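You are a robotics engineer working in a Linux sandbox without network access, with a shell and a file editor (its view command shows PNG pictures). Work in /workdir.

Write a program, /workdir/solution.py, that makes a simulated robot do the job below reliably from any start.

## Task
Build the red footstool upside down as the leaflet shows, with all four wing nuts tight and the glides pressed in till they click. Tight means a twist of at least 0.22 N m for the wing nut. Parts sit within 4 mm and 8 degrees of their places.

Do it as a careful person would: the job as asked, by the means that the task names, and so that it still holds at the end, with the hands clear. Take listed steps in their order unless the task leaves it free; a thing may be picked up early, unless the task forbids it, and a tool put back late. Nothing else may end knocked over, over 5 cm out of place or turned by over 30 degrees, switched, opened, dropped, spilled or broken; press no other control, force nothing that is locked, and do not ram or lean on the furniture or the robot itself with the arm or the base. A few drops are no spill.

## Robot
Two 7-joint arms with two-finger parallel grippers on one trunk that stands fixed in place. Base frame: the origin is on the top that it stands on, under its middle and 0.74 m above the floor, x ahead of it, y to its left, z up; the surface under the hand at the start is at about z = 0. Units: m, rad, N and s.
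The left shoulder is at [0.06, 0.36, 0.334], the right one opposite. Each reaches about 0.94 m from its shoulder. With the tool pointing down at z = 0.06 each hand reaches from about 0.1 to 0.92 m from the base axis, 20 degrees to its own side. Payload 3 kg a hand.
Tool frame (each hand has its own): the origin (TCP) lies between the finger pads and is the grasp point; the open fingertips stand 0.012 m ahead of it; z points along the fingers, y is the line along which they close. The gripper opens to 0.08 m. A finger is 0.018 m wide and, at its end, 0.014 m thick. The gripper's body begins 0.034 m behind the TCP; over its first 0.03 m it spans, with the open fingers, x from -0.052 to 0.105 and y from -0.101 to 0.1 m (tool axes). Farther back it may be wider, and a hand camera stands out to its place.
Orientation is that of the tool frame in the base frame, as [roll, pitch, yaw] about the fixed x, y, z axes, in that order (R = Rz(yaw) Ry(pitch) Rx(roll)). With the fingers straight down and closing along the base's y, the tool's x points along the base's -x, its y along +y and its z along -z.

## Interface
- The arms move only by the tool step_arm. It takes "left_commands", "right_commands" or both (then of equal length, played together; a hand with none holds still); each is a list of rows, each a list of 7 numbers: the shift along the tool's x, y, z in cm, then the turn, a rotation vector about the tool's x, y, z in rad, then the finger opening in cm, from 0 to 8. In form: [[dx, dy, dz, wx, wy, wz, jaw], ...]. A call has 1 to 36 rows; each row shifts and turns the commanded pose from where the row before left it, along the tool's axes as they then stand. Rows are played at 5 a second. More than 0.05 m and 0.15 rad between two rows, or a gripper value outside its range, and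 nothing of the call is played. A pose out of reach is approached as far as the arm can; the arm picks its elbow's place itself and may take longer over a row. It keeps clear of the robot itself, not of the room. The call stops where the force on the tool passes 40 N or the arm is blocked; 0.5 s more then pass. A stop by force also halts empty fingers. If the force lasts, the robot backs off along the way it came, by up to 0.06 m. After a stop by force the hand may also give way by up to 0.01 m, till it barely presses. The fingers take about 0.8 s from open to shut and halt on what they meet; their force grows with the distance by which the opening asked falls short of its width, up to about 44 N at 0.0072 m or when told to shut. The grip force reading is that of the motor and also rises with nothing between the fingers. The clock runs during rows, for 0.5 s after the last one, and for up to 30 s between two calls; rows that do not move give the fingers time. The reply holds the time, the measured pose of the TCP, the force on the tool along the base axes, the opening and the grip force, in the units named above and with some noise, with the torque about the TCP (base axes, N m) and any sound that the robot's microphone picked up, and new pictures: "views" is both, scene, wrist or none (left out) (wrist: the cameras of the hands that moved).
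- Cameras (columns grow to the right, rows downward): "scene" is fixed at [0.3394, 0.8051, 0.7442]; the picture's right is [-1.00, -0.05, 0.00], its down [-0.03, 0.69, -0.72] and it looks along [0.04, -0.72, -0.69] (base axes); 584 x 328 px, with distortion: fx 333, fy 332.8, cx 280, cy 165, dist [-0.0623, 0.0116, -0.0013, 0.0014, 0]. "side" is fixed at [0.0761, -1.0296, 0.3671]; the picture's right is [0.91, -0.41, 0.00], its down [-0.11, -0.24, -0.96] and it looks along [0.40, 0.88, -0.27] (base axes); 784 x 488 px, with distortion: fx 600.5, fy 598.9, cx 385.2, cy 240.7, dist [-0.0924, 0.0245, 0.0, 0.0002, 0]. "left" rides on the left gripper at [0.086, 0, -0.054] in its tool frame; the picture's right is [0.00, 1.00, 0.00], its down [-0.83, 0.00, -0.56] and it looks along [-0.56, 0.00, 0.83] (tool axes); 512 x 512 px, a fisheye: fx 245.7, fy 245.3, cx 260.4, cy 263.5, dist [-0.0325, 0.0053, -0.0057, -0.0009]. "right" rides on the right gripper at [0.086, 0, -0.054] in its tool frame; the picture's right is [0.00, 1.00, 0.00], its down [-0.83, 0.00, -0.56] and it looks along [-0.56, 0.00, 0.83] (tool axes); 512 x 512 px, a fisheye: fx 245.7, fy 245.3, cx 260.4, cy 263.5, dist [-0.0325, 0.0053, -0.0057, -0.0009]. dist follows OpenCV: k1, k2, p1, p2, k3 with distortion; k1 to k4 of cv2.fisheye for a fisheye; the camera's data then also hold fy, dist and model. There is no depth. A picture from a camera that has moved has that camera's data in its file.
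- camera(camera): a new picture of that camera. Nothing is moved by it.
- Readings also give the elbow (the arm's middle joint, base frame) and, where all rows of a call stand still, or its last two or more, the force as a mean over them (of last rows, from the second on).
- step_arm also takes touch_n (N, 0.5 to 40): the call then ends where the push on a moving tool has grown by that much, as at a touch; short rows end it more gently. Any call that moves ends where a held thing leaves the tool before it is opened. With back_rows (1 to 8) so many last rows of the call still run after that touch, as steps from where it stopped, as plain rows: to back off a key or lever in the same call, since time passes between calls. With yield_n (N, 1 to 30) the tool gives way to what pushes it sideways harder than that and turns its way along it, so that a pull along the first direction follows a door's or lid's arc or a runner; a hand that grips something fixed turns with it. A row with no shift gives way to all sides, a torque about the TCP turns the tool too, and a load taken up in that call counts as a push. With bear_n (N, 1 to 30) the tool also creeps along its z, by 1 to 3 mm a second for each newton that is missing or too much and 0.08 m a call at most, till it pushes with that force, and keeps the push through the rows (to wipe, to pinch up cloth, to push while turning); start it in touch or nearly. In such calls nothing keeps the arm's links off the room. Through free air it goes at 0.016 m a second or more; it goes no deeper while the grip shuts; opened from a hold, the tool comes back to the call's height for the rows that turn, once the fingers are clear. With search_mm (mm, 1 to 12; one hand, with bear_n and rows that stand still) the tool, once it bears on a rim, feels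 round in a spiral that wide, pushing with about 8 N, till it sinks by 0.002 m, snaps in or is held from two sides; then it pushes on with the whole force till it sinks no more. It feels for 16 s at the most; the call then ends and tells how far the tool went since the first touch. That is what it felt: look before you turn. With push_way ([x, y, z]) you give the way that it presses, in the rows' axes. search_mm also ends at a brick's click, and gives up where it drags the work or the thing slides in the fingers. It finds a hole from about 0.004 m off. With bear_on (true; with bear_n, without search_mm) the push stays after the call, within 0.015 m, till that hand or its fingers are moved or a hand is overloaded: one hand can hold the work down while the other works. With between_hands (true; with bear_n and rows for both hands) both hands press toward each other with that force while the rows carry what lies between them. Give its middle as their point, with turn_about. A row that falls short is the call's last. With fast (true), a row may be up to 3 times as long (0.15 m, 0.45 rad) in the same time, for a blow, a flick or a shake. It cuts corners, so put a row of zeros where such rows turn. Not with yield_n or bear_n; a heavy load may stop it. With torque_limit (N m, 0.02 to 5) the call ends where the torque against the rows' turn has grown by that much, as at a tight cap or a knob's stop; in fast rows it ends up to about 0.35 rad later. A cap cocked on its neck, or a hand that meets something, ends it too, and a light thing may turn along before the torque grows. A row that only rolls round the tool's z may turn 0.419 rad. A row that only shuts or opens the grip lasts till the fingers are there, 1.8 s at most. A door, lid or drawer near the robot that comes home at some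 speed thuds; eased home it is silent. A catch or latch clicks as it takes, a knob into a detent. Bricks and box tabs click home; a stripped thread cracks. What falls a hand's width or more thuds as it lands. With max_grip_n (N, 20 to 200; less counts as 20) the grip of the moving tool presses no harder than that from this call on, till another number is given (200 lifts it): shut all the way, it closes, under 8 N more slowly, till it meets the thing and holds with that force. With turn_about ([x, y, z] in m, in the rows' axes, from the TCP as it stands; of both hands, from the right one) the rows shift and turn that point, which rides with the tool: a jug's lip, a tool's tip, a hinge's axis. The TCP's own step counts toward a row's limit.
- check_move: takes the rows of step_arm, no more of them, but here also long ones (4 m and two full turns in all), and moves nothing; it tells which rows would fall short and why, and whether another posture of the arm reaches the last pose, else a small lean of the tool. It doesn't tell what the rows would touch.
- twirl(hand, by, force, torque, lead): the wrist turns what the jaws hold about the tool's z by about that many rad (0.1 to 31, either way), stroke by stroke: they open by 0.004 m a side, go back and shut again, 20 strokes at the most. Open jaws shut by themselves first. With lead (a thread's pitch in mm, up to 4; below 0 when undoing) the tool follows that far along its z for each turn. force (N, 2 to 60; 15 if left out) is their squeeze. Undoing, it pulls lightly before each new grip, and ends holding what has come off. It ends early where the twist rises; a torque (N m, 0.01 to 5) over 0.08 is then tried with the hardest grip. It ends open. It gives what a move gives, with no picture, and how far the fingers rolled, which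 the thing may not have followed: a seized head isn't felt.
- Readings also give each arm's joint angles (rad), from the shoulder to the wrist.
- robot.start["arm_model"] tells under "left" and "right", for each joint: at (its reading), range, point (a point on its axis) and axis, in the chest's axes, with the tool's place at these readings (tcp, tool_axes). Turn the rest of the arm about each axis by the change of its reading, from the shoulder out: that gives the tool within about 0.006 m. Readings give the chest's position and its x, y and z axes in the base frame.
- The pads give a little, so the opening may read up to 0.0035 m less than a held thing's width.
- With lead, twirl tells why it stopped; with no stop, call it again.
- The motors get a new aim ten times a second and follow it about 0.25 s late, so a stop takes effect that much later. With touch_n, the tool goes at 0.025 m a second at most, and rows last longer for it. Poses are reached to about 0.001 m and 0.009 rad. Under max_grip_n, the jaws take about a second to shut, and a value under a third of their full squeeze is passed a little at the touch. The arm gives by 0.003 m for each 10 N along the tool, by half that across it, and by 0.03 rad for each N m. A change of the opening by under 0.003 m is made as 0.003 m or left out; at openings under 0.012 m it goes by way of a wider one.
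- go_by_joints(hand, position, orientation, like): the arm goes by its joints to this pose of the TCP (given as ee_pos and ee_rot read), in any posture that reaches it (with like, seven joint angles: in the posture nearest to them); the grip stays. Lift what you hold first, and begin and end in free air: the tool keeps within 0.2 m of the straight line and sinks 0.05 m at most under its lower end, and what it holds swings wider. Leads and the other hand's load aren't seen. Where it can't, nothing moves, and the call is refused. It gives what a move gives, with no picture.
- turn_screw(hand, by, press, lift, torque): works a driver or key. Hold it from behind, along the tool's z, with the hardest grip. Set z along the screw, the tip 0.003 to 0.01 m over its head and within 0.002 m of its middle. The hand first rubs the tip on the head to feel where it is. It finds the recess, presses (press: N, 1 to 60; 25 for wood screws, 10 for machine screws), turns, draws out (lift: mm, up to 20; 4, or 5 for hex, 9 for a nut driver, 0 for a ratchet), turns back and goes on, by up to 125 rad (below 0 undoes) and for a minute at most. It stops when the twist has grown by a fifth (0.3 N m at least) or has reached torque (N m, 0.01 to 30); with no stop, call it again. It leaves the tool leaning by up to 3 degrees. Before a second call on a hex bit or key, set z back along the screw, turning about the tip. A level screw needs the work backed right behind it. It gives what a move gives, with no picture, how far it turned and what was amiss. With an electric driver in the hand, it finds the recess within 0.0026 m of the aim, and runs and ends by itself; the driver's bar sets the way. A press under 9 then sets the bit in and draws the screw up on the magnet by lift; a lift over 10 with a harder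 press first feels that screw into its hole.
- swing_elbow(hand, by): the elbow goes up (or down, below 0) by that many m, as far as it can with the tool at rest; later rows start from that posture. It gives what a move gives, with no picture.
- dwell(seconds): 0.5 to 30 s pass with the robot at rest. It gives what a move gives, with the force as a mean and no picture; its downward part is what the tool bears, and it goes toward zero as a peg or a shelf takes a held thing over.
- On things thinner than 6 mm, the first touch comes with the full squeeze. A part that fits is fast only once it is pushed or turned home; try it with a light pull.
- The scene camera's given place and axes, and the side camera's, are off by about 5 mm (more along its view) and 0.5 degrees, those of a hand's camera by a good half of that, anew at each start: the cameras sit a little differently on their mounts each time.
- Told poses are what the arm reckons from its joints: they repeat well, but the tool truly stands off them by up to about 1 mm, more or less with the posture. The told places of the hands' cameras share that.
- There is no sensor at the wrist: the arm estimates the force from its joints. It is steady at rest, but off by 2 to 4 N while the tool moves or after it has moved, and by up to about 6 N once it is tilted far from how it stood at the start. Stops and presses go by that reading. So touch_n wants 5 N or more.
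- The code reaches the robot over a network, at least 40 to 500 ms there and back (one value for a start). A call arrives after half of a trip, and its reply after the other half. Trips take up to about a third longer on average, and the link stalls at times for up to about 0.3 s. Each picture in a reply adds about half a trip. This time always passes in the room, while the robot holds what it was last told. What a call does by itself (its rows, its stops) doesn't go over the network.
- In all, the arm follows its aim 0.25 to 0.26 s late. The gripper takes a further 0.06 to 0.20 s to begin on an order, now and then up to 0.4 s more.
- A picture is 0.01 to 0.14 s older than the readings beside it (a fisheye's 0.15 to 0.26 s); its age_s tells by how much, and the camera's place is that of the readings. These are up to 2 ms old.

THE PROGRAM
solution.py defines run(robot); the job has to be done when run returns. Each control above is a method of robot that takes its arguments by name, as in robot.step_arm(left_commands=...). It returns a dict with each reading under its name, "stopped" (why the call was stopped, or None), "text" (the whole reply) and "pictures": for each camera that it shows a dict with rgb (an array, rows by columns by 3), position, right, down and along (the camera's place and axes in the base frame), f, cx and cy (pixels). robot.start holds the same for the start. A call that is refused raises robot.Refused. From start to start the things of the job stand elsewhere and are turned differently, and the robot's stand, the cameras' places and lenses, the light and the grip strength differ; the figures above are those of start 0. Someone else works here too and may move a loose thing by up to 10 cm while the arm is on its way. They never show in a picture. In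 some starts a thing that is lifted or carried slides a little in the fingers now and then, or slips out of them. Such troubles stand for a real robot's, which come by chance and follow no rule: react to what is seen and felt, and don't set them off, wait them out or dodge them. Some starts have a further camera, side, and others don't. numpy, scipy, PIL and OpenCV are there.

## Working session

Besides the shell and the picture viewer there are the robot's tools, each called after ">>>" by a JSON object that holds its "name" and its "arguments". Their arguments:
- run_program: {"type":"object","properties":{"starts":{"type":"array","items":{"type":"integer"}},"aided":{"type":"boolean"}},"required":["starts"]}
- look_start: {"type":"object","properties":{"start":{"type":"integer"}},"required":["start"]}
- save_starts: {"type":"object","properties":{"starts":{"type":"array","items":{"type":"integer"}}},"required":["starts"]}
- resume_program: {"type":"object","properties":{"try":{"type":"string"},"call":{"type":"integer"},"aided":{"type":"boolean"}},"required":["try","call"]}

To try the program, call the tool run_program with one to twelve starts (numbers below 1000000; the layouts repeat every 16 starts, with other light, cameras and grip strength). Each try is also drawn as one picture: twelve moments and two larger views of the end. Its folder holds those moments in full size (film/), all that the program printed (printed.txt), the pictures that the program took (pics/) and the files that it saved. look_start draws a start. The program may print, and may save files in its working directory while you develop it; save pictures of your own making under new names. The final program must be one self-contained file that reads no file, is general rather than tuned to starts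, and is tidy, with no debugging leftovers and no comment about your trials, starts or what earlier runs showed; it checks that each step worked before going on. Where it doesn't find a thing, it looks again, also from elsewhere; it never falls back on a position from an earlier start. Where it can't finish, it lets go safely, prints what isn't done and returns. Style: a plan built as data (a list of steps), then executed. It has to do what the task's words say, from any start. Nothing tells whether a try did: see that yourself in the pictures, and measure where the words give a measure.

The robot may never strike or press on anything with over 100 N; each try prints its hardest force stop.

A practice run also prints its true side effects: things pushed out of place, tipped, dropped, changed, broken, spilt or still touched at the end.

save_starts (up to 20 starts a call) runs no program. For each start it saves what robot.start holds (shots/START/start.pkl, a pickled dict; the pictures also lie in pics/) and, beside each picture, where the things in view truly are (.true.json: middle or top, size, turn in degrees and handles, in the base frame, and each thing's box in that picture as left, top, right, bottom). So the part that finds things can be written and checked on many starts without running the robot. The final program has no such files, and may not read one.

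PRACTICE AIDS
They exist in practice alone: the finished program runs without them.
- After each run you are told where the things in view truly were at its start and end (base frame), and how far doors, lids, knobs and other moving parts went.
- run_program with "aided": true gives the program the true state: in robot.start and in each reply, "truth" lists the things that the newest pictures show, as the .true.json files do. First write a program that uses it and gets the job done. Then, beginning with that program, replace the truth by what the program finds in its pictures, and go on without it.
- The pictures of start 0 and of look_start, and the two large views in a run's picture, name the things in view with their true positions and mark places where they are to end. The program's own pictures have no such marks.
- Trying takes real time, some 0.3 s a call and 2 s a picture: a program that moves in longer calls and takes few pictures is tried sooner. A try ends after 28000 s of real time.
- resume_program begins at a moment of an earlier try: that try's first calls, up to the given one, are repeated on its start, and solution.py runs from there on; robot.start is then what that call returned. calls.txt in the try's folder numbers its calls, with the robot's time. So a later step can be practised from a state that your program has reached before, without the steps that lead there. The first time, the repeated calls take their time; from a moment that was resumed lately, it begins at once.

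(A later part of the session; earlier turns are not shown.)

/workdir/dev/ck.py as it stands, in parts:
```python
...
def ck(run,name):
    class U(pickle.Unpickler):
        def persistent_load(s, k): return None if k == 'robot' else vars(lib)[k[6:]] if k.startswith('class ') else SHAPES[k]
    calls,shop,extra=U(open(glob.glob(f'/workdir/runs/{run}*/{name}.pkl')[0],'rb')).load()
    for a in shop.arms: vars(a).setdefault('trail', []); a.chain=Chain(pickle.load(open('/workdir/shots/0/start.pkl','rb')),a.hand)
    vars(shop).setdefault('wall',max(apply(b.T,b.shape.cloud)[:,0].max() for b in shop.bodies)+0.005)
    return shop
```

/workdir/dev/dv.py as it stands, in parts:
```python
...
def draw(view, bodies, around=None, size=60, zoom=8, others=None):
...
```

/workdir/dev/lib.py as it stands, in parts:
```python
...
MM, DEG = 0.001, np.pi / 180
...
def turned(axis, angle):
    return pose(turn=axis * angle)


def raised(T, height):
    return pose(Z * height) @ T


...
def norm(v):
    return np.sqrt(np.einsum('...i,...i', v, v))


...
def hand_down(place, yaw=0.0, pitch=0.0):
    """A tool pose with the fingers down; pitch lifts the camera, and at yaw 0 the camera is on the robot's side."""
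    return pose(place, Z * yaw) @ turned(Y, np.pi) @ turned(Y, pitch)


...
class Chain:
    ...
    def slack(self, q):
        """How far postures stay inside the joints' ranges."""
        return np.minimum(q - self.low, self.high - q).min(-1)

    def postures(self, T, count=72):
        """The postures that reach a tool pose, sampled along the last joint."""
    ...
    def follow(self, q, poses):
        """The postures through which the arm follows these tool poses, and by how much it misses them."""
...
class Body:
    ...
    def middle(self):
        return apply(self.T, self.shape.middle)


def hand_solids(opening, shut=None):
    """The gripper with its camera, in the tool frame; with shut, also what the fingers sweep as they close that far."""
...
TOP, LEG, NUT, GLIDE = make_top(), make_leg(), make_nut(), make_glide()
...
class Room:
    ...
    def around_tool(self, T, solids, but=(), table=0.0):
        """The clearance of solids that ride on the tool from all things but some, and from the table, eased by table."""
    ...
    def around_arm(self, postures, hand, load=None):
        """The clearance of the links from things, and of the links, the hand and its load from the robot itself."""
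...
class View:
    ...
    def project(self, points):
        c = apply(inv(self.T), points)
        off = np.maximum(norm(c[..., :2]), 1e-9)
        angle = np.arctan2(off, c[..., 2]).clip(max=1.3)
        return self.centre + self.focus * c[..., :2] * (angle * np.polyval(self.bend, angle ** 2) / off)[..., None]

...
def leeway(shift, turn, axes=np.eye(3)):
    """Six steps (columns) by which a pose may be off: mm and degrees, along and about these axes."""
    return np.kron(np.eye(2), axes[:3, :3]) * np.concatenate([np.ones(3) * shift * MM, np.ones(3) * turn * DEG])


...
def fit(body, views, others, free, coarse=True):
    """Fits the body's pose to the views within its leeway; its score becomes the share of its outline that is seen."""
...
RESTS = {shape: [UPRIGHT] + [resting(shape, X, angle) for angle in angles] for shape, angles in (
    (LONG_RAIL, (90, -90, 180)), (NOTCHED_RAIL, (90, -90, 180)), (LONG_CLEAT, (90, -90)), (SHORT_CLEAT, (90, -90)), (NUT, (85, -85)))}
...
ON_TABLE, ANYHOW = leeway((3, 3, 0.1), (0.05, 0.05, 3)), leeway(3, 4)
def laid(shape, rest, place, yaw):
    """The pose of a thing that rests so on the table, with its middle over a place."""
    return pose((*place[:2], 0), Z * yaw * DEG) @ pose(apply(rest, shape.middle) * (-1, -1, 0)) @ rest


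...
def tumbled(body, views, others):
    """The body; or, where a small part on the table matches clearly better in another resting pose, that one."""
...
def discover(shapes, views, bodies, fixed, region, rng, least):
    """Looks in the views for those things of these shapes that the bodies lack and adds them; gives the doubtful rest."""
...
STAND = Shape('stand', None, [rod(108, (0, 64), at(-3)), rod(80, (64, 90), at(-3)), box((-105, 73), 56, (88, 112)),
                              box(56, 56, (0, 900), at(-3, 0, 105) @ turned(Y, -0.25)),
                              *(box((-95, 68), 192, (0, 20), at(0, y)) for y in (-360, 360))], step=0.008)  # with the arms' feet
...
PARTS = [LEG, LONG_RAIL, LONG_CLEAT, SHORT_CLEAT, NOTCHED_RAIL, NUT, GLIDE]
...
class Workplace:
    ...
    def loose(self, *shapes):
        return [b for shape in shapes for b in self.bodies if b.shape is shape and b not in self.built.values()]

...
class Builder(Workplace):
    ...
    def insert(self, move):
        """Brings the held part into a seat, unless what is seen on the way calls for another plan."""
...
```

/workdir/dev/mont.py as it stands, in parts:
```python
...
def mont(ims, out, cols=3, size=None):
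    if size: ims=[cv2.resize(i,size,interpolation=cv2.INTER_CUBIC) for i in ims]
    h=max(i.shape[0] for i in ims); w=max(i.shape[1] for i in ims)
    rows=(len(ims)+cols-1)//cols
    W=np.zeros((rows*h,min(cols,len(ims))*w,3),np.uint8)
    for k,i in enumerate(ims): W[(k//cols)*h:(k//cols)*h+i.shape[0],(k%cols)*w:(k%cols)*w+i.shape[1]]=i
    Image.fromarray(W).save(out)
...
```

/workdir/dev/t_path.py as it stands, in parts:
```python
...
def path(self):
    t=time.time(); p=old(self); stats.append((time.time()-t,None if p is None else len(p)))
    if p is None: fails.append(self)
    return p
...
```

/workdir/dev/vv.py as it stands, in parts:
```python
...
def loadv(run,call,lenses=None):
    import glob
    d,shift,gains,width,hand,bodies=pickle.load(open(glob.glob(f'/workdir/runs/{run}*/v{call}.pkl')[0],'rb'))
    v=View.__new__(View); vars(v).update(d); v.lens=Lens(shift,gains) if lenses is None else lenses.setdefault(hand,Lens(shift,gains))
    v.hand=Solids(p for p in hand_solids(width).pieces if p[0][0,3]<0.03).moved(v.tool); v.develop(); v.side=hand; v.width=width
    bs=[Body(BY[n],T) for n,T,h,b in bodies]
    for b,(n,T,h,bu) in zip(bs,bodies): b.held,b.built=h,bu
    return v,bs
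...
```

```bash
cd /workdir; cat src/60_plan.py src/78_rake.py
```

```text
# ---------------------------------------------------------------- grasps, and the choice of a way to move a part

class Grasp(NamedTuple):
    T: np.ndarray   # the tool's pose in the part's frame
    width: float
    cost: float = 0.0


SIGHT = unit(np.array([0.086, 0, -0.054]))  # from the grasp point to the camera
TIPS = np.array([(-9, 0, 12), (9, 0, 12), (-9, 0, -8), (9, 0, -8)]) * MM


def grasps(rest, width, points, depths=(0,), yaws=(0, 180), steepest=70, floors=(1, 3), cost=0.0):
    """Grasps at points (x, z in mm) of a part that rests in this pose, raised to keep the fingertips over a floor."""
    out = []
    for (x, z), depth, yaw, pitch in itertools.product(points, depths, yaws, range(-steepest, steepest + 1, 10)):
        T = hand_down(apply(rest, (x * MM, 0, z * MM)), yaw * DEG, pitch * DEG) @ at(z=-depth)
        lifts = list(dict.fromkeys(max(0, floor - apply(T, TIPS)[:, 2].min() / MM) for floor in floors))
        out += [Grasp(inv(rest) @ raised(T, lift * MM), width * MM, cost + depth / 30 + abs(lift - lifts[0]) / 10) for lift in lifts]
    return out


def along(z, *xs):
    return [(x, z) for x in sorted({s * x for x in xs for s in (-1, 1)})]


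def rail_grasps(rail, xs, end):
    upright, *flat, inverted = RESTS[rail]
    return grasps(upright, RAIL, along(41, *xs), (0, 5, 10), cost=0.3) + grasps(upright, RAIL, along(30, *xs[:2])) \
        + grasps(inverted, RAIL, along(8, 0, 35)) \
        + [g for rest in flat for g in grasps(rest, RAIL_TOP, along(RAIL_TOP / 2, xs[0], end))]


def cleat_grasps(cleat, end):
    upright, *on_edge = RESTS[cleat]
    return grasps(upright, CLEAT, along(6, 0, 12, 20, 26, 32, end)) \
        + [g for rest in on_edge for g in grasps(rest, CLEAT_TOP, along(6, 0, end), (6,))]


def askew(*angles):
    return [half + s * a for a in angles for s in (-1, 1) for half in (0, 180)]


LYING = [resting(LEG, Y, 94.6) @ turned(Z, a * DEG) for a in (0, 90, 180, 270)]
GRASPS = {
    LEG: grasps(UPRIGHT, BEAD, [(0, 152)], (0, 4), ROUND, 90) + grasps(UPRIGHT, BEAD, [(0, 169)], (0, 5), ROUND, 90, cost=0.5)
    + grasps(UPRIGHT, 27, [(0, 100)], (0, 4), ROUND, 90, cost=0.1)
    + [g for rest in LYING for g in grasps(rest, BLOCK, [(0, 45)], (6, 18), steepest=50, cost=0.5)],
    LONG_RAIL: rail_grasps(LONG_RAIL, (0, 15, 22, 28, 35), 70),
    NOTCHED_RAIL: rail_grasps(NOTCHED_RAIL, (30, 40), 40) + [  # and those with which the camera passes over a leg
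        Grasp(turned(Z, half) @ hand_down((-x * MM, 0, z * MM), 0, pitch * DEG), RAIL * MM, (z - 47) / 5) for half in (0, np.pi)
        for x, z, pitch in ((45, 47, 20), (45, 49, 20), (43, 49, 17), (41, 51, 15), (41, 53, 15), (36, 54, 10))],
    LONG_CLEAT: cleat_grasps(LONG_CLEAT, 95),
    SHORT_CLEAT: cleat_grasps(SHORT_CLEAT, 65),
    NUT: grasps(UPRIGHT, 13.5, [(0, 7)]) + grasps(UPRIGHT, 13.5, [(0, 7)], yaws=askew(10, 20), cost=0.4)
    + grasps(UPRIGHT, 17, [(0, 7)], yaws=askew(33), steepest=30, cost=1.5)
    + [g for rest in RESTS[NUT] for g in grasps(rest, WINGS, [(0, 15)], yaws=(90, 270), cost=0.8)],
    GLIDE: grasps(UPRIGHT, CAP, [(0, 16)], (0, 4), steepest=90, floors=(12, 9))
    + grasps(RESTS[GLIDE][-1], CAP, [(0, 16)]) + grasps(RESTS[GLIDE][-1], STEM, [(0, 5)], floors=(11,), cost=0.3),
}
GRASPS[GLIDE] = [g._replace(cost=g.cost + 0.8 * (g.T[2, :3] @ SIGHT) ** 8) for g in GRASPS[GLIDE]]  # it is ill seen end on
HOVER = 0.065  # a part is looked at from this far above its grasp
REGRASP = 2.5  # what it costs to set a part down on the way


@dataclass(eq=False)
class Site:
    """A pose where a part is taken or left, the height from which the hand comes, and how far the part falls by itself."""
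    T: np.ndarray
    high: float = HOVER
    drop: float = 0.0
    cost: float = 0.0
    body: Body = None
    seat: object = None
    slide: np.ndarray = None   # the part is moved on from here by that much, as a rake
    pushed: Body = None        # which pushes this part
    result: np.ndarray = None  # and leaves it in this pose


class Stop(NamedTuple):
    """A site, and the posture above it from which a hand with a certain grasp comes down by high."""
    site: Site
    posture: np.ndarray
    high: float


class Move(NamedTuple):
    cost: float
    arm: Arm
    grasp: Grasp
    start: Stop
    goal: Stop


class Access:
    """What it costs each hand to come to each of some sites with each grasp: guessed at first, worked out on demand."""

    def __init__(self, planner, sites, spare):
        self.planner, self.sites, self.spare, self.stops = planner, sites, spare, {}
        self.cost = np.stack([self.guess(site) + site.cost for site in sites], -1)
        self.open = np.ones(self.cost.shape, np.float32)

    def guess(self, site):
        T, planner = raised(site.T, site.drop), self.planner
        if site.slide is None:
            return planner.guess(T, site.body and planner.skyline)
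        swings = np.where(norm(planner.levers @ T[:2, :3].T) < 0.02, 0, np.inf)
        return np.float32(swings + np.max([planner.guess(pose(site.slide * share) @ T, planner.stout_skyline) for share in (0, 0.5, 1)], 0))

    def work_out(self, a, g, s):
        planner, site, grasp = self.planner, self.sites[s], self.planner.grasps[g]
        arm, part = planner.arms[a], apply(raised(site.T, site.drop), planner.shape.cloud)
        T, opening = raised(site.T, site.drop) @ grasp.T, grasp.width + self.spare
        high = site.high - site.drop + max(0, part[:, 2].max() - T[2, 3] - 0.01) * (site.slide is None)
        hand, but = hand_solids(opening), [site.body] if site.body else planner.bodies
        key = T[:3].round(4).tobytes(), round(high, 3), opening, site.body
        if key not in planner.shafts:
            gaps = [hand.nearest(apply(inv(raised(T, h)), part)) for h in np.arange(0, high, 0.017)]
            clear = site.slide is not None or min(gaps) > min(0.001, gaps[0] - 0.0005 if grasp is planner.present else 1)
            planner.shafts[key] = planner.rooms[arm].shaft(T, high, hand_solids(opening, grasp.width), but) if clear else np.inf
        if planner.shafts[key] == np.inf:
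            self.cost[:, g, s] = np.inf
            return 1
        if (arm, key) not in planner.postures:
            planner.postures[arm, key] = planner.rooms[arm].posture(T, high, hand, arm.q)
        cost, posture = planner.postures[arm, key]
        if site.slide is not None and cost < np.inf:
            room, poses = planner.rooms[arm], [pose(site.slide * share) @ T for share in np.linspace(0, 1, 5)]
            poses, load = [raised(T, high / 2), *poses, raised(poses[-1], high)], planner.shape.solids.moved(inv(grasp.T))
            least = min(room.along(posture, poses, hand, load), *(room.around_tool(P, hand) - 0.008 for P in poses))
            cost += 2 * max(0, 1 - least / 0.02) ** 2 if least > 0.002 else np.inf
        self.cost[a, g, s] += cost + planner.shafts[key]
        self.open[a, g, s], self.stops[a, g, s] = 0, Stop(site, posture, high)
        return 5


class Planner:
    """Finds the hands and grasps that bring one of some like parts to a goal, if need be by setting it down in between."""

    def __init__(self, rooms, active, bodies, mishaps):
        self.rooms, self.arms, self.active, self.bodies, self.mishaps = rooms, list(rooms), active, bodies, mishaps
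        self.shape, self.shafts, self.postures = bodies[0].shape, {}, {}
        others = [b for b in rooms[active].bodies if b not in bodies]
        self.skyline, self.stout_skyline = Skyline(others, self.arms), Skyline(others, self.arms, stout=True)
        self.present = Grasp(inv(active.in_hand), active.width + 0.001)
        self.grasps = GRASPS[self.shape] + [self.present] * bool(active.held)
        self.tools, widths, self.costs = map(np.array, zip(*self.grasps))
        corners = {width: hand_solids(width + SPARE).corners for width in set(widths)}
        self.corners = np.float32(apply(self.tools, np.array([corners[width] for width in widths])))
        self.levers = self.shape.cloud.mean(0) - self.tools[:, :3, 3]
        self.first = Access(self, [Site(T, cost=0.3 * (1 - b.score), body=b) for b in bodies for T in twins(b)], SPARE)
        self.first.cost += [[[0.3 * (arm is not active)]] for arm in self.arms]
        if active.held:
            held = self.arms.index(active), len(self.grasps) - 1, 0
            self.first.cost[:] = np.inf
            self.first.cost[held], self.first.open[held], self.first.stops[held] = 0, 0, None

    def guess(self, T, skyline):
        """What each grasp of a part in this pose is likely to cost each hand, among the things of a skyline if one is given."""
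        tools = T @ self.tools
        tilt = np.arccos(-tools[:, 2, 2].clip(-1, 1))
        cost = 0.6 * tilt + 0.4 * tilt ** 2 + 0.15 * (tools[:, 2, 0] < -0.4) + 3 * np.abs(tools[:, 2, 1]) + 8 * norm(self.levers @ T[:2, :3].T)
        for mishap in self.mishaps:
            cost += np.exp(-(norm(tools[:, :3, 3] - mishap[:3, 3]) / 0.015) ** 2 - ((tools - mishap)[:, :3, :3] ** 2).sum((1, 2)) / 0.3)
        fine = (tilt < 1.7) & (np.abs(tools[:, 2, 1]) < 0.6)
        fine[fine] = (self.corners[fine] @ np.float32(T[2, :3])).min(1) + T[2, 3] > 0.0003
        if skyline:
            fine[fine] = skyline.clears(tools[fine], apply(T, self.corners[fine, -48:]))
        spans = np.array([norm(tools[:, :2, 3] - 0.2 * tools[:, :2, 2] - arm.chain.shoulder[:2]) for arm in self.arms])
        return np.float32(np.where(fine & (spans < 0.84), cost + np.abs(spans - 0.5) + 12 * (0.34 - spans).clip(0), np.inf))

    def ease(self):
        """What it costs at the least to take one of the parts."""
        for _ in range(400):
            costs = self.first.cost + self.costs[:, None] + 0.35 * self.first.open
            index = np.unravel_index(costs.argmin(), costs.shape)
            if costs[index] == np.inf or not self.first.open[index]:
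                return costs[index]
            self.first.work_out(*index)
        return np.inf

    def cheapest(self, moves, doubt):
        """The cheapest chain of moves as far as is known, with doubt added for each end that is only guessed."""
        reach, trail = 0.0, []
        for take, leave in moves:
            taken = take.cost + doubt * take.open + reach
            left = ((taken.min(2) + np.float32(self.costs))[..., None] + leave.cost + doubt * leave.open).reshape(-1, len(leave.sites))
            reach = left.min(0)
            trail.append((take, leave, taken, left))
        s, ends = reach.argmin(), []
        for take, leave, taken, left in trail[::-1]:
            a, g = np.unravel_index(left[:, s].argmin(), taken.shape[:2])
            ends = [(take, (a, g, taken[a, g].argmin())), (leave, (a, g, s))] + ends
            s = ends[0][1][2]
        return reach.min() + REGRASP * (len(moves) - 1), ends

    def route(self, moves, limit=np.inf):
        """The first move of a good chain, given as pairs of accesses for taking and leaving, or None."""
        effort = 0
        while effort < 4000:
            cost, ends = self.cheapest(moves, 0.35 + effort / 400)
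            guessed = [(access, index) for access, index in ends[-1:] + ends[:-1] if access.open[index]]
            if cost - len(guessed) * effort / 400 >= limit:
                return None
            if not guessed:
                (take, start), (leave, goal) = ends[:2]
                return Move(cost, self.arms[start[0]], self.grasps[start[1]], take.stops[start], leave.stops[goal])
            effort += guessed[0][0].work_out(*guessed[0][1])
        return None

    def best(self, goals, spots):
        """The first move towards one of the goals; spots gives the sites where the part may be set down."""
        last = Access(self, goals, LET_GO)
        move = self.route([(self.first, last)])
        sites = spots() if not move or move.cost > 2 * REGRASP + 1 else []
        if sites:
            down, up = Access(self, sites, LET_GO), Access(self, [Site(site.T) for site in sites], SPARE)
            move = self.route([(self.first, down), (up, last)], move.cost if move else np.inf) or move \
                or self.route([(self.first, down), (up, down), (up, last)])
        return move


# ---------------------------------------------------------------- raking a part out of a nook with the end of another

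RAKES = {shape: resting(shape, Y, 90) for shape in (LONG_RAIL, LONG_CLEAT, SHORT_CLEAT)}


class Nook:
    """The pushes that bring a part which is shut in towards the open."""

    def __init__(self, planner):
        self.planner, self.part, self.room = planner, planner.bodies[0], planner.rooms[planner.active]
        self.skyline, self.centre = planner.stout_skyline, self.part.middle * (1, 1, 0)
        self.taken = Skyline([b for b in self.room.bodies if b is not self.part], []).full > 0.003
        self.bases = Skyline([], planner.arms).full > 0
        self.taken |= ndimage.binary_erosion(self.bases, iterations=6)
        self.taken[:self.skyline.cells(-0.03 * X)[0]] = True
        self.tall, self.cloud = self.skyline.distances(0.04).clip(max=0.12), apply(self.part.T, self.part.shape.cloud)
        self.pushes = sorted(self.useful_pushes(), key=lambda push: push[0])[:60]

    def clash(self, shift, way):
        """On how many cells of the map the part runs into things as it is shifted along a way."""
        points = apply(shift, self.cloud)
        cells = self.skyline.cells(points[(points - self.cloud) @ way >= 0])
        return len(np.unique(np.ravel_multi_index(cells, Skyline.SIZE)[self.taken[cells]]))

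    def hardship(self, shift):
        """How hard the part is to take after a shift, and how far from the open: the more and the cheaper the grasps, the less."""
        costs = [self.planner.guess(T, self.skyline) + self.planner.costs for T in twins(Body(self.part.shape, shift @ self.part.T))[:12]]
        room = self.tall[self.skyline.cells(apply(shift, self.cloud))]
        return -np.log(np.exp(-np.array(costs)).sum() + 1e-4) - 25 * (room.mean() + room.max())

    def useful_pushes(self):
        """For each its cost, its way, where across and along that it meets the part, its length, and where it leaves the part."""
        local, radius = self.cloud - self.centre, self.part.shape.radius
        axis, hardship, clash = np.linalg.svd(local[:, :2], False)[2][0], self.hardship(np.eye(4)), self.clash(np.eye(4), X)
        for way in apply(turned(Z, np.arctan2(axis[1], axis[0])), ring(4 if radius > 0.03 else 24)):
            across = np.cross(Z, way)
            half = np.abs(local @ across).max() - 0.015
            for aside in np.linspace(-half, half, 7) if half > 0.02 else [0]:
                behind = (local[np.abs(local @ across - aside) < 0.005] @ way).min(initial=0)
                point, swing = self.centre + across * aside + way * behind, -aside / (aside ** 2 + behind ** 2 + radius ** 2 / 3)
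                for length in (0.025, 0.045, 0.07, 0.1, 0.14):
                    shifts = [pose(point + way * s, Z * swing * s) @ pose(-point) for s in np.arange(length, 0, -0.015)]
                    if max(self.clash(shift, way) for shift in shifts) > clash + 2 or abs(swing * length) > 0.6:
                        break
                    gain = hardship - self.hardship(shifts[0])
                    if gain > 0.6:
                        yield 20 - gain + 25 * length, way, aside, behind, length, shifts[0] @ self.part.T

    def sites(self, rake):
        """Where a rake that hangs end down has room to come down behind the part and to push it."""
        local = self.cloud - self.centre
        for (cost, way, aside, behind, length, result), quarter in itertools.product(self.pushes, range(0, 360, 90)):
            T, across = laid(rake, RAKES[rake], (0, 0), np.arctan2(way[1], way[0]) / DEG + quarter), np.cross(Z, way)
            depth, width = (apply(T, rake.solids.corners) @ np.column_stack([way, across])).max(0)
            middle = aside + np.sign(aside) * (width - 0.005)
            start = (local[np.abs(local @ across - middle) < width + 0.004] @ way).min() - 0.005
            T, slide = pose(self.centre + across * middle + way * (start - depth)) @ T, way * (length + behind - start)
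            poses = [pose(slide * share + 0.004 * Z) @ T for share in np.linspace(0, 1, int(length / 0.03) + 2)]
            if not self.bases[self.skyline.cells(apply(np.array(poses), rake.solids.corners))].any() \
                    and all(self.room.around_tool(P, rake.solids, [self.part], FAR) > 0.003 for P in poses):
                yield Site(T, 0.07, 0.004, cost + 150 * max(0, 0.014 - width), slide=slide, pushed=self.part, result=result)
```

```bash
cd /workdir/dev; cat maps.py | head -40; cat ck.py; ls ../runs/044_start156/*.pkl | grep -v "/v" | xargs -n1 basename | tr '\n' ' '; for r in 036_start60 037_start76 038_start108 039_start124 043_start140; do echo "== $r"; grep -E "^-- (loosen|rake|aside|choose) (glide|long|short)|^== saved s1_1|FAILED|DONE" ../runs/$r/log.txt | grep -v None | awk '/saved s1_1/{f=1} !f || /choose glide|DONE|FAILED/' | grep -E "glide|saved|DONE|FAIL" | cut -c1-120 | head -24; done
```

```text
import sys; sys.path.insert(0,'/workdir/dev')
from t_plan import *
def chart(shop,title='',S=340,extra=()):
    im=np.full((int(0.85*S),int(1.4*S),3),235,np.uint8)
    px=lambda p: np.int32(np.stack([(0.7-p[...,1])*S,(0.72-p[...,0])*S],-1))
    for y in (0.36,-0.36): cv2.circle(im,tuple(px(np.array([0.06,y])).tolist()),int(0.07*S),(90,90,90),-1)
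    col={'red':(200,40,40),'wood':(190,140,70),'brass':(0,130,0),'white':(40,40,220),None:(90,90,90)}
    for b in shop.things:
        c=apply(b.T,b.shape.cloud); c=c[c[:,2]<0.25]
        for p in px(c): cv2.circle(im,tuple(p.tolist()),1,(150,150,150) if b.shape in (PLATE,BAR,LEAFLET) else (120,60,0) if b.shape is LEG else (220,160,0) if b.shape in (LONG_CLEAT,SHORT_CLEAT) else col[b.shape.colour],-1)
    for c,k in extra:
        for p in px(c): cv2.circle(im,tuple(p.tolist()),1,k,-1)
    cv2.putText(im,title,(3,16),0,0.6,(0,0,0)); return im
if __name__=='__main__':
    mont([chart(shop_of(int(n)),n,S=440) for n in sys.argv[1:]],"/workdir/pics/tmp.png",3)
import sys; sys.path.insert(0,'/workdir/dev')
from dv import *
import glob
SHAPES = {k: v for k, v in vars(lib).items() if isinstance(v, Shape)}
SHAPES.update({f'{k}{i}': s for k, v in list(vars(lib).items()) if k.endswith('_SEATS') for i, s in enumerate(v)})
def ck(run,name):
    class U(pickle.Unpickler):
        def persistent_load(s, k): return None if k == 'robot' else vars(lib)[k[6:]] if k.startswith('class ') else SHAPES[k]
    calls,shop,extra=U(open(glob.glob(f'/workdir/runs/{run}*/{name}.pkl')[0],'rb')).load()
    for a in shop.arms: vars(a).setdefault('trail', []); a.chain=Chain(pickle.load(open('/workdir/shots/0/start.pkl','rb')),a.hand)
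    vars(shop).setdefault('wall',max(apply(b.T,b.shape.cloud)[:,0].max() for b in shop.bodies)+0.005)
    return shop
failed.pkl s0_1.pkl s10_1.pkl s10_2.pkl s10_3.pkl s1_1.pkl s2_1.pkl s2_2.pkl s2_3.pkl s2_4.pkl s3_1.pkl s4_1.pkl s4_2.pkl s5_1.pkl s5_2.pkl s6_1.pkl s7_1.pkl s8_1.pkl s8_2.pkl s8_3.pkl s8_4.pkl s9_1.pkl s9_2.pkl s9_3.pkl s9_4.pkl == 036_start60
== 037_start76
== 038_start108
== 039_start124
-- loosen glide [179.73 267.92  10.9 ]
== 043_start140
-- loosen glide [179.08 269.41  10.91]
-- loosen glide [179.08 269.41  10.91]
-- loosen glide [183.28 239.2   10.91]
-- aside glide: r2.4 x0 z24 p-0 w24 from [183. 239.   0.] SPOT tilt0 to [ 460. -260.    0.] (0.8s)
-- loosen glide [183.98 237.81  11.8 ]
-- loosen glide [280.38 259.7   11.8 ]
-- loosen glide [309.76 260.8   11.8 ]
-- loosen glide [333.39 264.26  11.8 ]
-- loosen glide [348.89 250.    11.8 ]
-- loosen glide [389.93 269.9   11.8 ]
-- loosen glide [389.93 269.9   11.8 ]
-- loosen glide [400.03 246.7   11.8 ]
-- loosen glide [500.25 233.42  11.8 ]
-- aside glide: l1.4 x-4 z21 p-90 w24 from [511. 234.  12.] SPOT tilt90 to [451. 535.  12.] (0.8s)
-- choose glide: l3.9 x-3 z26 p-60 w24 d4 from [511. 231.  12.] to [359. 174. 222.] (0.6s)
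-- choose glide: l0.4 x0 z24 p-0 w24 d4 from [493. 318.   0.] to [353. -45. 222.] (0.5s)
-- choose glide: r1.1 x0 z24 p-0 w24 d4 from [ 65. 154.   0.] to [212. 181. 222.] (0.8s)
-- choose glide: l1.9 x0 z25 p-10 w24 d4 from [251. 583.   0.] to [202. -40. 222.] (0.4s)
```

```bash
cd /workdir; cat src/30_room.py; cd dev; python3 vv.py 044_start156 1.0 1 $(grep -B12 -m1 "refit glide score 0.33" ../runs/044_start156/log.txt | grep "views=wrist" | sed 's/ .*//;s/#//' | tr '\n' ' ')
```

```text
# ---------------------------------------------------------------- clearances and paths

BASE_BALLS = np.array([(-0.08, 0, 0.03, 0.09), *((0, 0, z, 0.075) for z in (0.03, 0.07, 0.11, 0.15)), (0, 0, 0.21, 0.06)])
HAND_BALLS = np.array([(0, -0.07, -0.07, 0.05), (0, 0, -0.07, 0.055), (0, 0.07, -0.07, 0.05), (0.085, 0, -0.065, 0.03),
                       (0, -0.04, -0.01, 0.028), (0, 0.04, -0.01, 0.028)])
HAND_GEAR = Solids(hand_solids(0).pieces[2:5])  # the camera, and the box behind the fingers
OWN_MARGIN, GEAR_MARGIN = 0.02, 0.027           # the robot keeps that far from itself
LOAD_MARGIN = 0.026                             # and a part that it holds is kept that far from it
FAR = 0.04                                      # clearances are told up to here
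BEHIND = -0.36                                  # the arms go no farther back


class Skyline:
    """A map of how high things stand, made a little too lean or too stout, for a quick first test of many tool poses."""
    CORNER, CELL, SIZE = np.array([-0.4, -1.2]), 0.004, np.array([340, 600])
    BASE = Solids([rod(194, (148, 150)), rod(170, (328, 330)), rod(200, (88, 90), at(-80))]).surface(CELL)[0]  # with the robot's margin
    MARKS = Solids(hand_solids(0).pieces[:6]).surface(0.024)[0]  # points on the hand, without its fingers

    def __init__(self, bodies, arms, stout=False):
        points = [apply(b.T, b.shape.cloud) for b in bodies] + [self.BASE + arm.chain.shoulder * (1, 1, 0) for arm in arms]
        points, self.full = np.concatenate(points), np.zeros(self.SIZE)
        points = points[points[:, 2] < 0.6]
        np.maximum.at(self.full, self.cells(points), points[:, 2])
        self.heights = ndimage.grey_dilation(self.full, 5) if stout else ndimage.grey_erosion(ndimage.grey_closing(self.full, 3), 3)

    def cells(self, points):
        return tuple(np.moveaxis(((points[..., :2] - self.CORNER) / self.CELL).astype(int).clip(0, self.SIZE - 1), -1, 0))

    def distances(self, height):
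        """A map of the distance from things that are higher than this."""
        return ndimage.distance_transform_edt(self.full < height) * self.CELL

    def clears(self, tools, fingers):
        """Which tool poses, each with the points of its fingers, stand above all things."""
        points = np.concatenate([apply(tools, self.MARKS), fingers], 1)
        return (points[..., 2] > self.heights[self.cells(points)] - 0.001).all(1)


class Room:
    """What one arm has to keep clear of, while the other stands still."""

    def __init__(self, arm, other, bodies, wall):
        self.chain, self.barred, self.trail, self.wall = arm.chain, arm.barred, arm.trail, wall
        clouds = [apply(b.T, b.shape.cloud) for b in bodies]
        self.bodies, self.clouds = bodies, clouds
        self.lows, self.highs = np.array([c.min(0) for c in clouds]), np.array([c.max(0) for c in clouds])
        self.tree = cKDTree(np.concatenate(clouds), balanced_tree=False)
        frames = other.chain.frames(other.q)
        bases = [BASE_BALLS[:, :3] + a.chain.shoulder * (1, 1, 0) for a in (arm, other)]
        self.balls = np.concatenate(bases + [other.chain.balls(frames), apply(frames[7], HAND_BALLS[:, :3])])
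        self.radii = np.concatenate([BASE_BALLS[:, 3], BASE_BALLS[:, 3], BALL_RADIUS, HAND_BALLS[:, 3]])

    def around_tool(self, T, solids, but=(), table=0.0):
        """The clearance of solids that ride on the tool from all things but some, and from the table, eased by table."""
        corners = apply(T, solids.corners)
        low, high = corners.min(0), corners.max(0)
        least = min(FAR, low[2] + table, self.wall - high[0], low[0] - BEHIND)
        near = np.flatnonzero(((self.lows < high + FAR) & (self.highs > low - FAR)).all(1))
        near = [self.clouds[k] for k in near if self.bodies[k] not in but]
        return min(least, solids.nearest(apply(inv(T), np.concatenate(near)))) if near else least

    def around_arm(self, postures, hand, load=None):
        """The clearance of the links from things, and of the links, the hand and its load from the robot itself."""
        frames = self.chain.frames(postures)
        balls, tools = self.chain.balls(frames), inv(frames[:, 7])
        moving, near_end, far_end = BALL_LINK > 1, BALL_LINK < 2, BALL_LINK > 3
        things = self.tree.query(balls[:, moving], distance_upper_bound=0.07 + FAR)[0]
        x, _, z = np.moveaxis(balls[:, moving], -1, 0)
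        things = np.min([things, z, self.wall - x, x - BEHIND], 0) - BALL_RADIUS[moving]
        fixed = np.concatenate([np.broadcast_to(self.balls, (len(balls),) + self.balls.shape), balls[:, near_end]], 1)
        radii = np.concatenate([self.radii, BALL_RADIUS[near_end]])
        far = norm(balls[:, far_end, None] - fixed[:, None]) - BALL_RADIUS[far_end, None] - radii
        elbow = norm(balls[:, moving & ~far_end, None] - self.balls) - BALL_RADIUS[moving & ~far_end, None] - self.radii
        least = np.minimum(things.min(1), np.minimum(far.min((1, 2)), elbow.min((1, 2))) - OWN_MARGIN).clip(max=FAR)
        local = apply(tools, fixed)
        rows, columns = np.nonzero(norm(local) < 0.32)
        for solids, margin in [(hand, OWN_MARGIN), (HAND_GEAR, GEAR_MARGIN)] + [(load, LOAD_MARGIN)] * bool(load):
            np.minimum.at(least, rows, solids.distance(local[rows, columns]) - radii[columns] - margin)
        return least

    def shaft(self, T, high, solids, but=()):
        """What the tightness of the tool's way straight down by high to T costs; at T itself it may all but touch."""
        least = FAR * (self.around_tool(T, solids, but, 0.008) > 0.0003)
        for height in np.linspace(0.006, high, int(high / 0.02) + 2):
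            if least > 0.002:
                least = min(least, self.around_tool(raised(T, height), solids, but, 0.008))
        return 1.5 * max(0, 1 - least / 0.012) ** 2 if least > 0.002 else np.inf

    def along(self, q, poses, hand, load=None):
        """The arm's least clearance as it follows these tool poses from a posture; 0 where it can't follow them."""
        way, miss = self.chain.follow(q, poses)
        return self.around_arm(way, hand, load).min() if miss < 0.001 and self.chain.slack(way).min() > 0.04 else 0

    def posture(self, T, high, hand, near):
        """The cost of the best posture from which the tool goes straight down by high to T, and that posture."""
        postures = self.chain.postures(T, 48)
        postures = postures[self.chain.slack(postures) > 0.06]
        if not len(postures):
            return np.inf, None
        costs = 0.6 * (1 - self.chain.slack(postures) / 0.5).clip(0) ** 2 + 0.1 * np.abs(postures[:, 2]) + 0.03 * norm(postures - near)
        costs += ramp(postures[:, 3], 2.7, 2.85) * ramp(np.abs(postures[:, 2]), 1.0, 1.5)  # folded and rolled over
        costs += sum(2 * np.exp(-(norm(postures - q) / 0.8) ** 2) for q in self.barred)
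        order = np.argsort(costs)
        order = np.concatenate([order[:12:2], order[12::max(1, len(order) // 10)]])
        way, miss = self.chain.follow(postures[order], [raised(T, h) for h in np.linspace(0, high, 5)])
        good = (miss < 0.001) & (self.chain.slack(way).min(1) > 0.05) & (np.abs(np.diff(way, axis=1)).max((1, 2)) < 0.2 + high)
        if not good.any():
            return np.inf, None
        way, costs = way[good], costs[order][good]
        room = self.around_arm(way[:, ::2].reshape(-1, 7), hand).reshape(-1, 3).min(1)
        costs += 1.5 * (1 - room / 0.03).clip(0) ** 2 + 0.6 * (1 - self.chain.slack(way).min(1) / 0.3).clip(0) ** 2
        costs[room < 0.002] = np.inf
        return costs.min(), way[costs.argmin(), -1]


class Passage:
    """The search for a way by the joints from one posture to another; its margins grow from what the ends allow."""
    MARGINS, GROWTH = np.array([0.015, 0.03]), np.array([0.06, 0.12])  # of the arm and of the tool

    def __init__(self, room, start, goal, hand, load, rng):
        self.room, self.chain, self.hand, self.load, self.rng = room, room.chain, hand, load, rng
        self.ends, self.solids = np.array([start, goal]), hand + load if load else hand
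        self.barred = [q for q in room.barred if norm(self.ends - q).min() > 0.3]
        tools = self.chain.frames(self.ends)[:, 7]
        self.corners = apply(tools, self.solids.corners)
        self.margins = np.column_stack([room.around_arm(self.ends, hand, load), [room.around_tool(T, self.solids) for T in tools]])

    def free_share(self, a, b):
        """The share of the way from posture a to b that is free."""
        frames = self.chain.frames(np.linspace(a, b, 9))
        marks = np.concatenate([apply(frames[:, 7], self.solids.corners), frames[:, :7, :3, 3]], 1)
        shares = np.linspace(0, 1, int(norm(np.diff(marks, axis=0)).sum(0).max() / 0.015) + 3)
        for first in range(1, len(shares), 16):
            postures = a + shares[first:first + 16, None] * (b - a)
            tools = self.chain.frames(postures)[:, 7]
            moved = norm(apply(tools, self.solids.corners)[:, None] - self.corners).max(-1)
            needs = np.minimum((self.margins - 0.002 + moved[..., None] * self.GROWTH).min(1), self.MARGINS)
            arm_room = self.room.around_arm(postures, self.hand, self.load)
            for k, (q, T, need) in enumerate(zip(postures, tools, needs)):
                if arm_room[k] < need[0] or self.room.around_tool(T, self.solids) < need[1] \
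                        or any(norm(q - barred) < 0.25 for barred in self.barred):
                    return shares[first + k - 1]
        return 1.0

    def aims(self, trees):
        """Postures to head for: above the two ends and in the open, back the way the arm came, and then at random."""
        out = []
        for q, other in (self.ends, self.ends[::-1]):
            T = self.chain.frames(q)[7]
            out_front = (self.chain.shoulder * (1, 0.5, 0) + 0.45 * X - T[:3, 3]) * (1, 1, 0)
            for height, share in itertools.product((0.08, 0.17, 0.28), (0, 0.5)):
                way = [pose((Z * height + out_front * share) * s) @ T for s in np.linspace(0.2, 1, 5)]
                out.append(self.chain.follow(q, way)[0][-1])
            out += [np.append(aim[:6], other[6]) for aim in out[-4:]]
        yield from sorted(out + [(a + b) / 2 for a, b in zip(out[:6], out[10:16])], key=lambda q: norm(self.ends - q).sum())
        yield from self.room.trail[:-9:-1]
        for _ in range(300):
            small = min(trees, key=len)
            yield small[self.rng.integers(len(small))][-1] + self.rng.normal(size=7) * 0.25
            yield self.ends[0] + self.rng.uniform(-0.3, 1.3) * (self.ends[1] - self.ends[0]) + self.rng.normal(size=7) * 0.7

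    def grow(self, tree, aim):
        """Extends a tree, a list of paths from its root, towards a posture; gives the new path and whether it got there."""
        path = min(tree, key=lambda p: norm(p[-1] - aim))
        share = self.free_share(path[-1], aim)
        step = (aim - path[-1]) * (1 if share == 1 else 0.8 * share)
        if share == 1 or norm(step) > 0.05:
            tree += [path + [path[-1] + step * s] for s in (0.5, 1)]
            return tree[-1], share == 1
        return None, False

    def shortened(self, path):
        """The path without needless corners, the other way round."""
        path = [a + s * (b - a) for a, b in zip(path, path[1:]) for s in (0, 1 / 3, 2 / 3)] + path[-1:]
        kept = [len(path) - 1]
        while kept[-1]:
            kept.append(next((k for k in range(kept[-1] - 1) if self.free_share(path[kept[-1]], path[k]) == 1), kept[-1] - 1))
        return [path[k] for k in kept]

    def in_stages(self, a, b):
        """The postures after a that lead to b in moves whose arcs are flat enough for the robot."""
        places = self.chain.frames(np.linspace(a, b, 15))[:, 7, :3, 3]
        if norm(places - np.linspace(places[0], places[-1], 15)).max() < 0.16 and places[:, 2].min() > places[[0, -1], 2].min() - 0.035:
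            return [b]
        return self.in_stages(a, (a + b) / 2) + self.in_stages((a + b) / 2, b)

    def search(self):
        """The postures to go through, or None."""
        trees = [[[q]] for q in self.ends]
        if self.free_share(*self.ends) == 1:
            return self.in_stages(*self.ends)
        for aim, side in ((aim, side) for aim in self.aims(trees) for side in (0, 1)):
            one = self.grow(trees[side], aim.clip(self.chain.low + 0.06, self.chain.high - 0.06))[0]
            other, joined = self.grow(trees[1 - side], one[-1]) if one else (None, False)
            if joined:
                path = self.shortened(self.shortened((one + other[-2::-1])[::1 - 2 * side]))
                return [q for a, b in zip(path, path[1:]) for q in self.in_stages(a, b)]
        return None
```

View /workdir/pics/tmp.png

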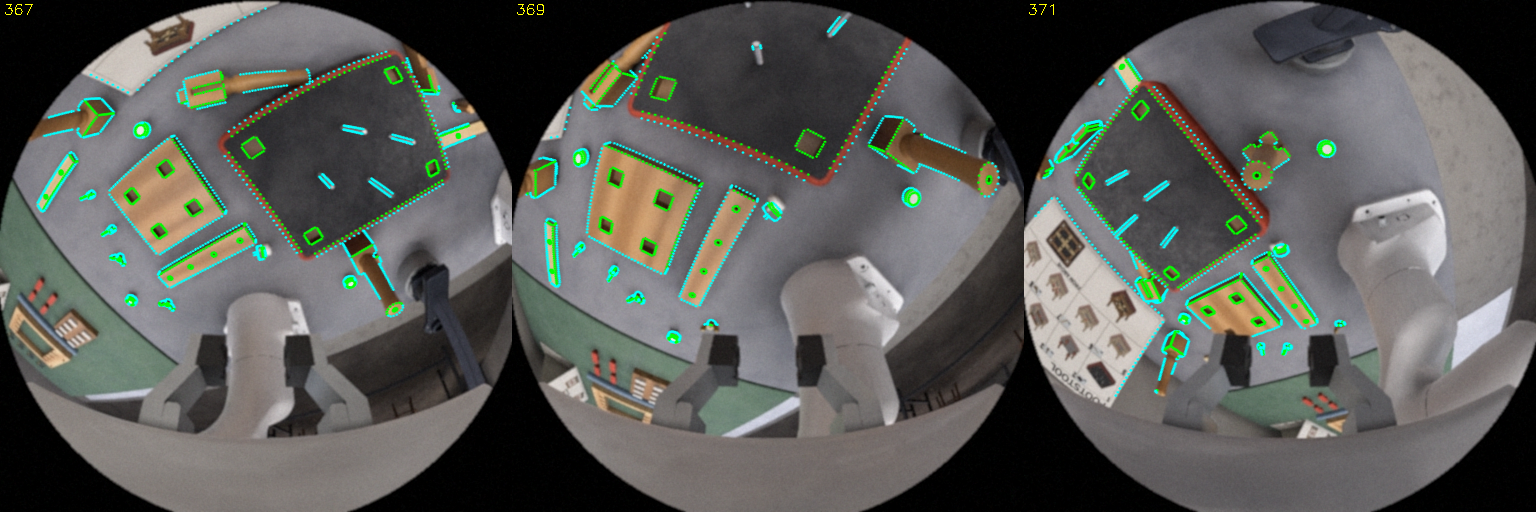

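```bash
cd /workdir/dev; cat > /tmp/t2.py <<'EOF'
import sys; sys.path.insert(0,'/workdir/dev')
from ck import *
shop=ck('044_start156','s0_1'); shop.decoys=[]
g=min(shop.loose(GLIDE),key=lambda b:norm(b.middle[:2]-(0.179,0.27)))
print([(b.shape.name,(b.middle*1000).round().tolist()) for b in shop.bodies if norm(b.middle[:2]-g.middle[:2])<0.22])
res=[]
for arm in shop.arms:
    room=shop.room(arm,[b for b in shop.bodies if b.shape not in PARTS]+[g])
    for yaw,pitch,roll,z in itertools.product(range(0,360,10),range(-50,51,10),(0,-12,12),(24,27,30)):
        T=hand_down((*g.middle[:2],z*MM),yaw*DEG,pitch*DEG)@turned(X,roll*DEG); hand=hand_solids(0.04)
        th=min(room.around_tool(raised(T,h),hand,[g],0.008) for h in (0,0.02,0.05))
        if th<0.0005: continue
        qs=arm.chain.postures(T,24); qs=qs[arm.chain.slack(qs)>0.06]
        if not len(qs): continue
        c=room.around_arm(qs,hand); k=c.argmax()
        way,miss=arm.chain.follow(qs[k],[raised(T,h) for h in (0.03,0.07)])
        res.append((round(1000*min(c[k],room.around_arm(way,hand).min()),1),round(th*1000,1),arm.hand,yaw,pitch,roll,z))
res.sort(reverse=True)
print(len(res)); [print(r) for r in res[:12]]; print(); [print(r) for r in [r for r in res if r[5]==0][:8]]
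EOF
OMP_NUM_THREADS=1 python3 /tmp/t2.py; for r in 036_start60 037_start76 038_start108 039_start124; do echo "== $r"; grep -E "choose glide|aside glide|FAILED|DONE" ../runs/$r/log.txt | cut -c1-110 | head -6; done
```

```text
[('holder plate', [378.0, 361.0, 10.0]), ('leg', [139.0, 116.0, 89.0]), ('holder bar', [250.0, 371.0, 9.0]), ('wing nut', [179.0, 388.0, 11.0]), ('glide', [178.0, 270.0, 11.0]), ('glide', [65.0, 154.0, 11.0])]
1959
(np.float64(1.4), np.float64(4.1), 'right', 110, 0, -12, 30)
(np.float64(1.4), np.float64(1.3), 'right', 110, 0, -12, 27)
(np.float64(1.4), np.float64(1.3), 'left', 110, 0, -12, 27)
(np.float64(-0.8), np.float64(0.9), 'right', 160, -10, 0, 27)
(np.float64(-0.8), np.float64(0.9), 'left', 160, -10, 0, 27)
(np.float64(-0.9), np.float64(1.5), 'right', 160, -10, 0, 30)
(np.float64(-0.9), np.float64(1.5), 'left', 160, -10, 0, 30)
(np.float64(-2.2), np.float64(1.7), 'right', 280, 10, 12, 30)
(np.float64(-2.2), np.float64(1.7), 'left', 280, 10, 12, 30)
(np.float64(-2.5), np.float64(1.1), 'right', 280, 10, 12, 27)
(np.float64(-2.5), np.float64(1.1), 'left', 280, 10, 12, 27)
(np.float64(-2.7), np.float64(0.6), 'right', 280, 10, 12, 24)

(np.float64(-0.8), np.float64(0.9), 'right', 160, -10, 0, 27)
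(np.float64(-0.8), np.float64(0.9), 'left', 160, -10, 0, 27)
(np.float64(-0.9), np.float64(1.5), 'right', 160, -10, 0, 30)
(np.float64(-0.9), np.float64(1.5), 'left', 160, -10, 0, 30)
(np.float64(-4.8), np.float64(7.9), 'right', 110, 0, 0, 30)
(np.float64(-4.8), np.float64(4.9), 'right', 110, 0, 0, 27)
(np.float64(-4.8), np.float64(1.9), 'right', 110, 0, 0, 24)
(np.float64(-4.9), np.float64(4.9), 'left', 110, 0, 0, 27)
== 036_start60
== 037_start76
== 038_start108
== 039_start124
-- aside glide: None (1.7s)
```

```bash
cd /workdir/dev; cat > /tmp/t3.py <<'EOF'
import sys; sys.path.insert(0,'/workdir/dev')
from vv import *
L={}; vs=[loadv('044_start156',c,L) for c in (367,369,371)]; views=[v for v,_ in vs]; bs=vs[0][1]
g=min([b for b in bs if b.shape is GLIDE],key=lambda b:norm(b.middle[:2]-(0.2,0.27)))
others=[b for b in bs if b is not g]; fixed=[Body(STAND,np.eye(4))]
f=lambda b:f'{b.score:.2f}@{(b.middle*1000).round().tolist()} axis {b.T[:3,2].round(2).tolist()}'
print('model',f(g))
for k in (1,3,5):
    s=fit(Body(GLIDE,g.T),views,others+fixed,ON_TABLE*k); print(k,f(s),'| tumbled',f(tumbled(s,views,others+fixed)))
found=list(others); rest=discover([GLIDE],views,found,fixed,((-0.1,0,0),(0.5,0.57,0.27)),np.random.default_rng(0),0.5)
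print([f(b) for b in found[len(others):]],[f(b) for b in rest])
best=max((fit(Body(GLIDE,laid(GLIDE,RESTS[GLIDE][r],(0.212,0.266,0),y)),views,others+fixed,leeway(3,8)) for r in (1,2) for y in range(0,360,20)),key=lambda b:b.score); print('best',f(best))
ims=[]
for v in views:
    x,y=v.project(best.middle); z=5
    for ov in ([],[best]):
        im=draw(v,ov,zoom=z); ims.append(im[int(y*z)-130:int(y*z)+130,int(x*z)-130:int(x*z)+130])
mont(ims,'/workdir/pics/tmp.png',6)
EOF
OMP_NUM_THREADS=1 python3 /tmp/t3.py
```

```text
model 0.00@[211.0, 279.0, 12.0] axis [-0.28, -0.96, -0.0]
1 0.33@[214.0, 274.0, 12.0] axis [-0.28, -0.96, -0.0] | tumbled 0.33@[214.0, 274.0, 12.0] axis [-0.28, -0.96, -0.0]
3 0.20@[217.0, 265.0, 12.0] axis [-0.34, -0.94, -0.0] | tumbled 0.50@[213.0, 265.0, 12.0] axis [-0.21, -0.98, 0.0]
5 0.15@[219.0, 264.0, 12.0] axis [-0.39, -0.92, -0.0] | tumbled 0.49@[214.0, 266.0, 12.0] axis [-0.35, -0.94, -0.0]
[] ['0.39@[491.0, 315.0, 32.0] axis [-0.65, -0.14, -0.75]', '0.37@[253.0, 562.0, 31.0] axis [0.01, 0.63, 0.78]', '0.50@[213.0, 266.0, 12.0] axis [-0.32, -0.95, -0.0]']
best 0.51@[213.0, 266.0, 12.0] axis [-0.36, -0.93, -0.03]
```

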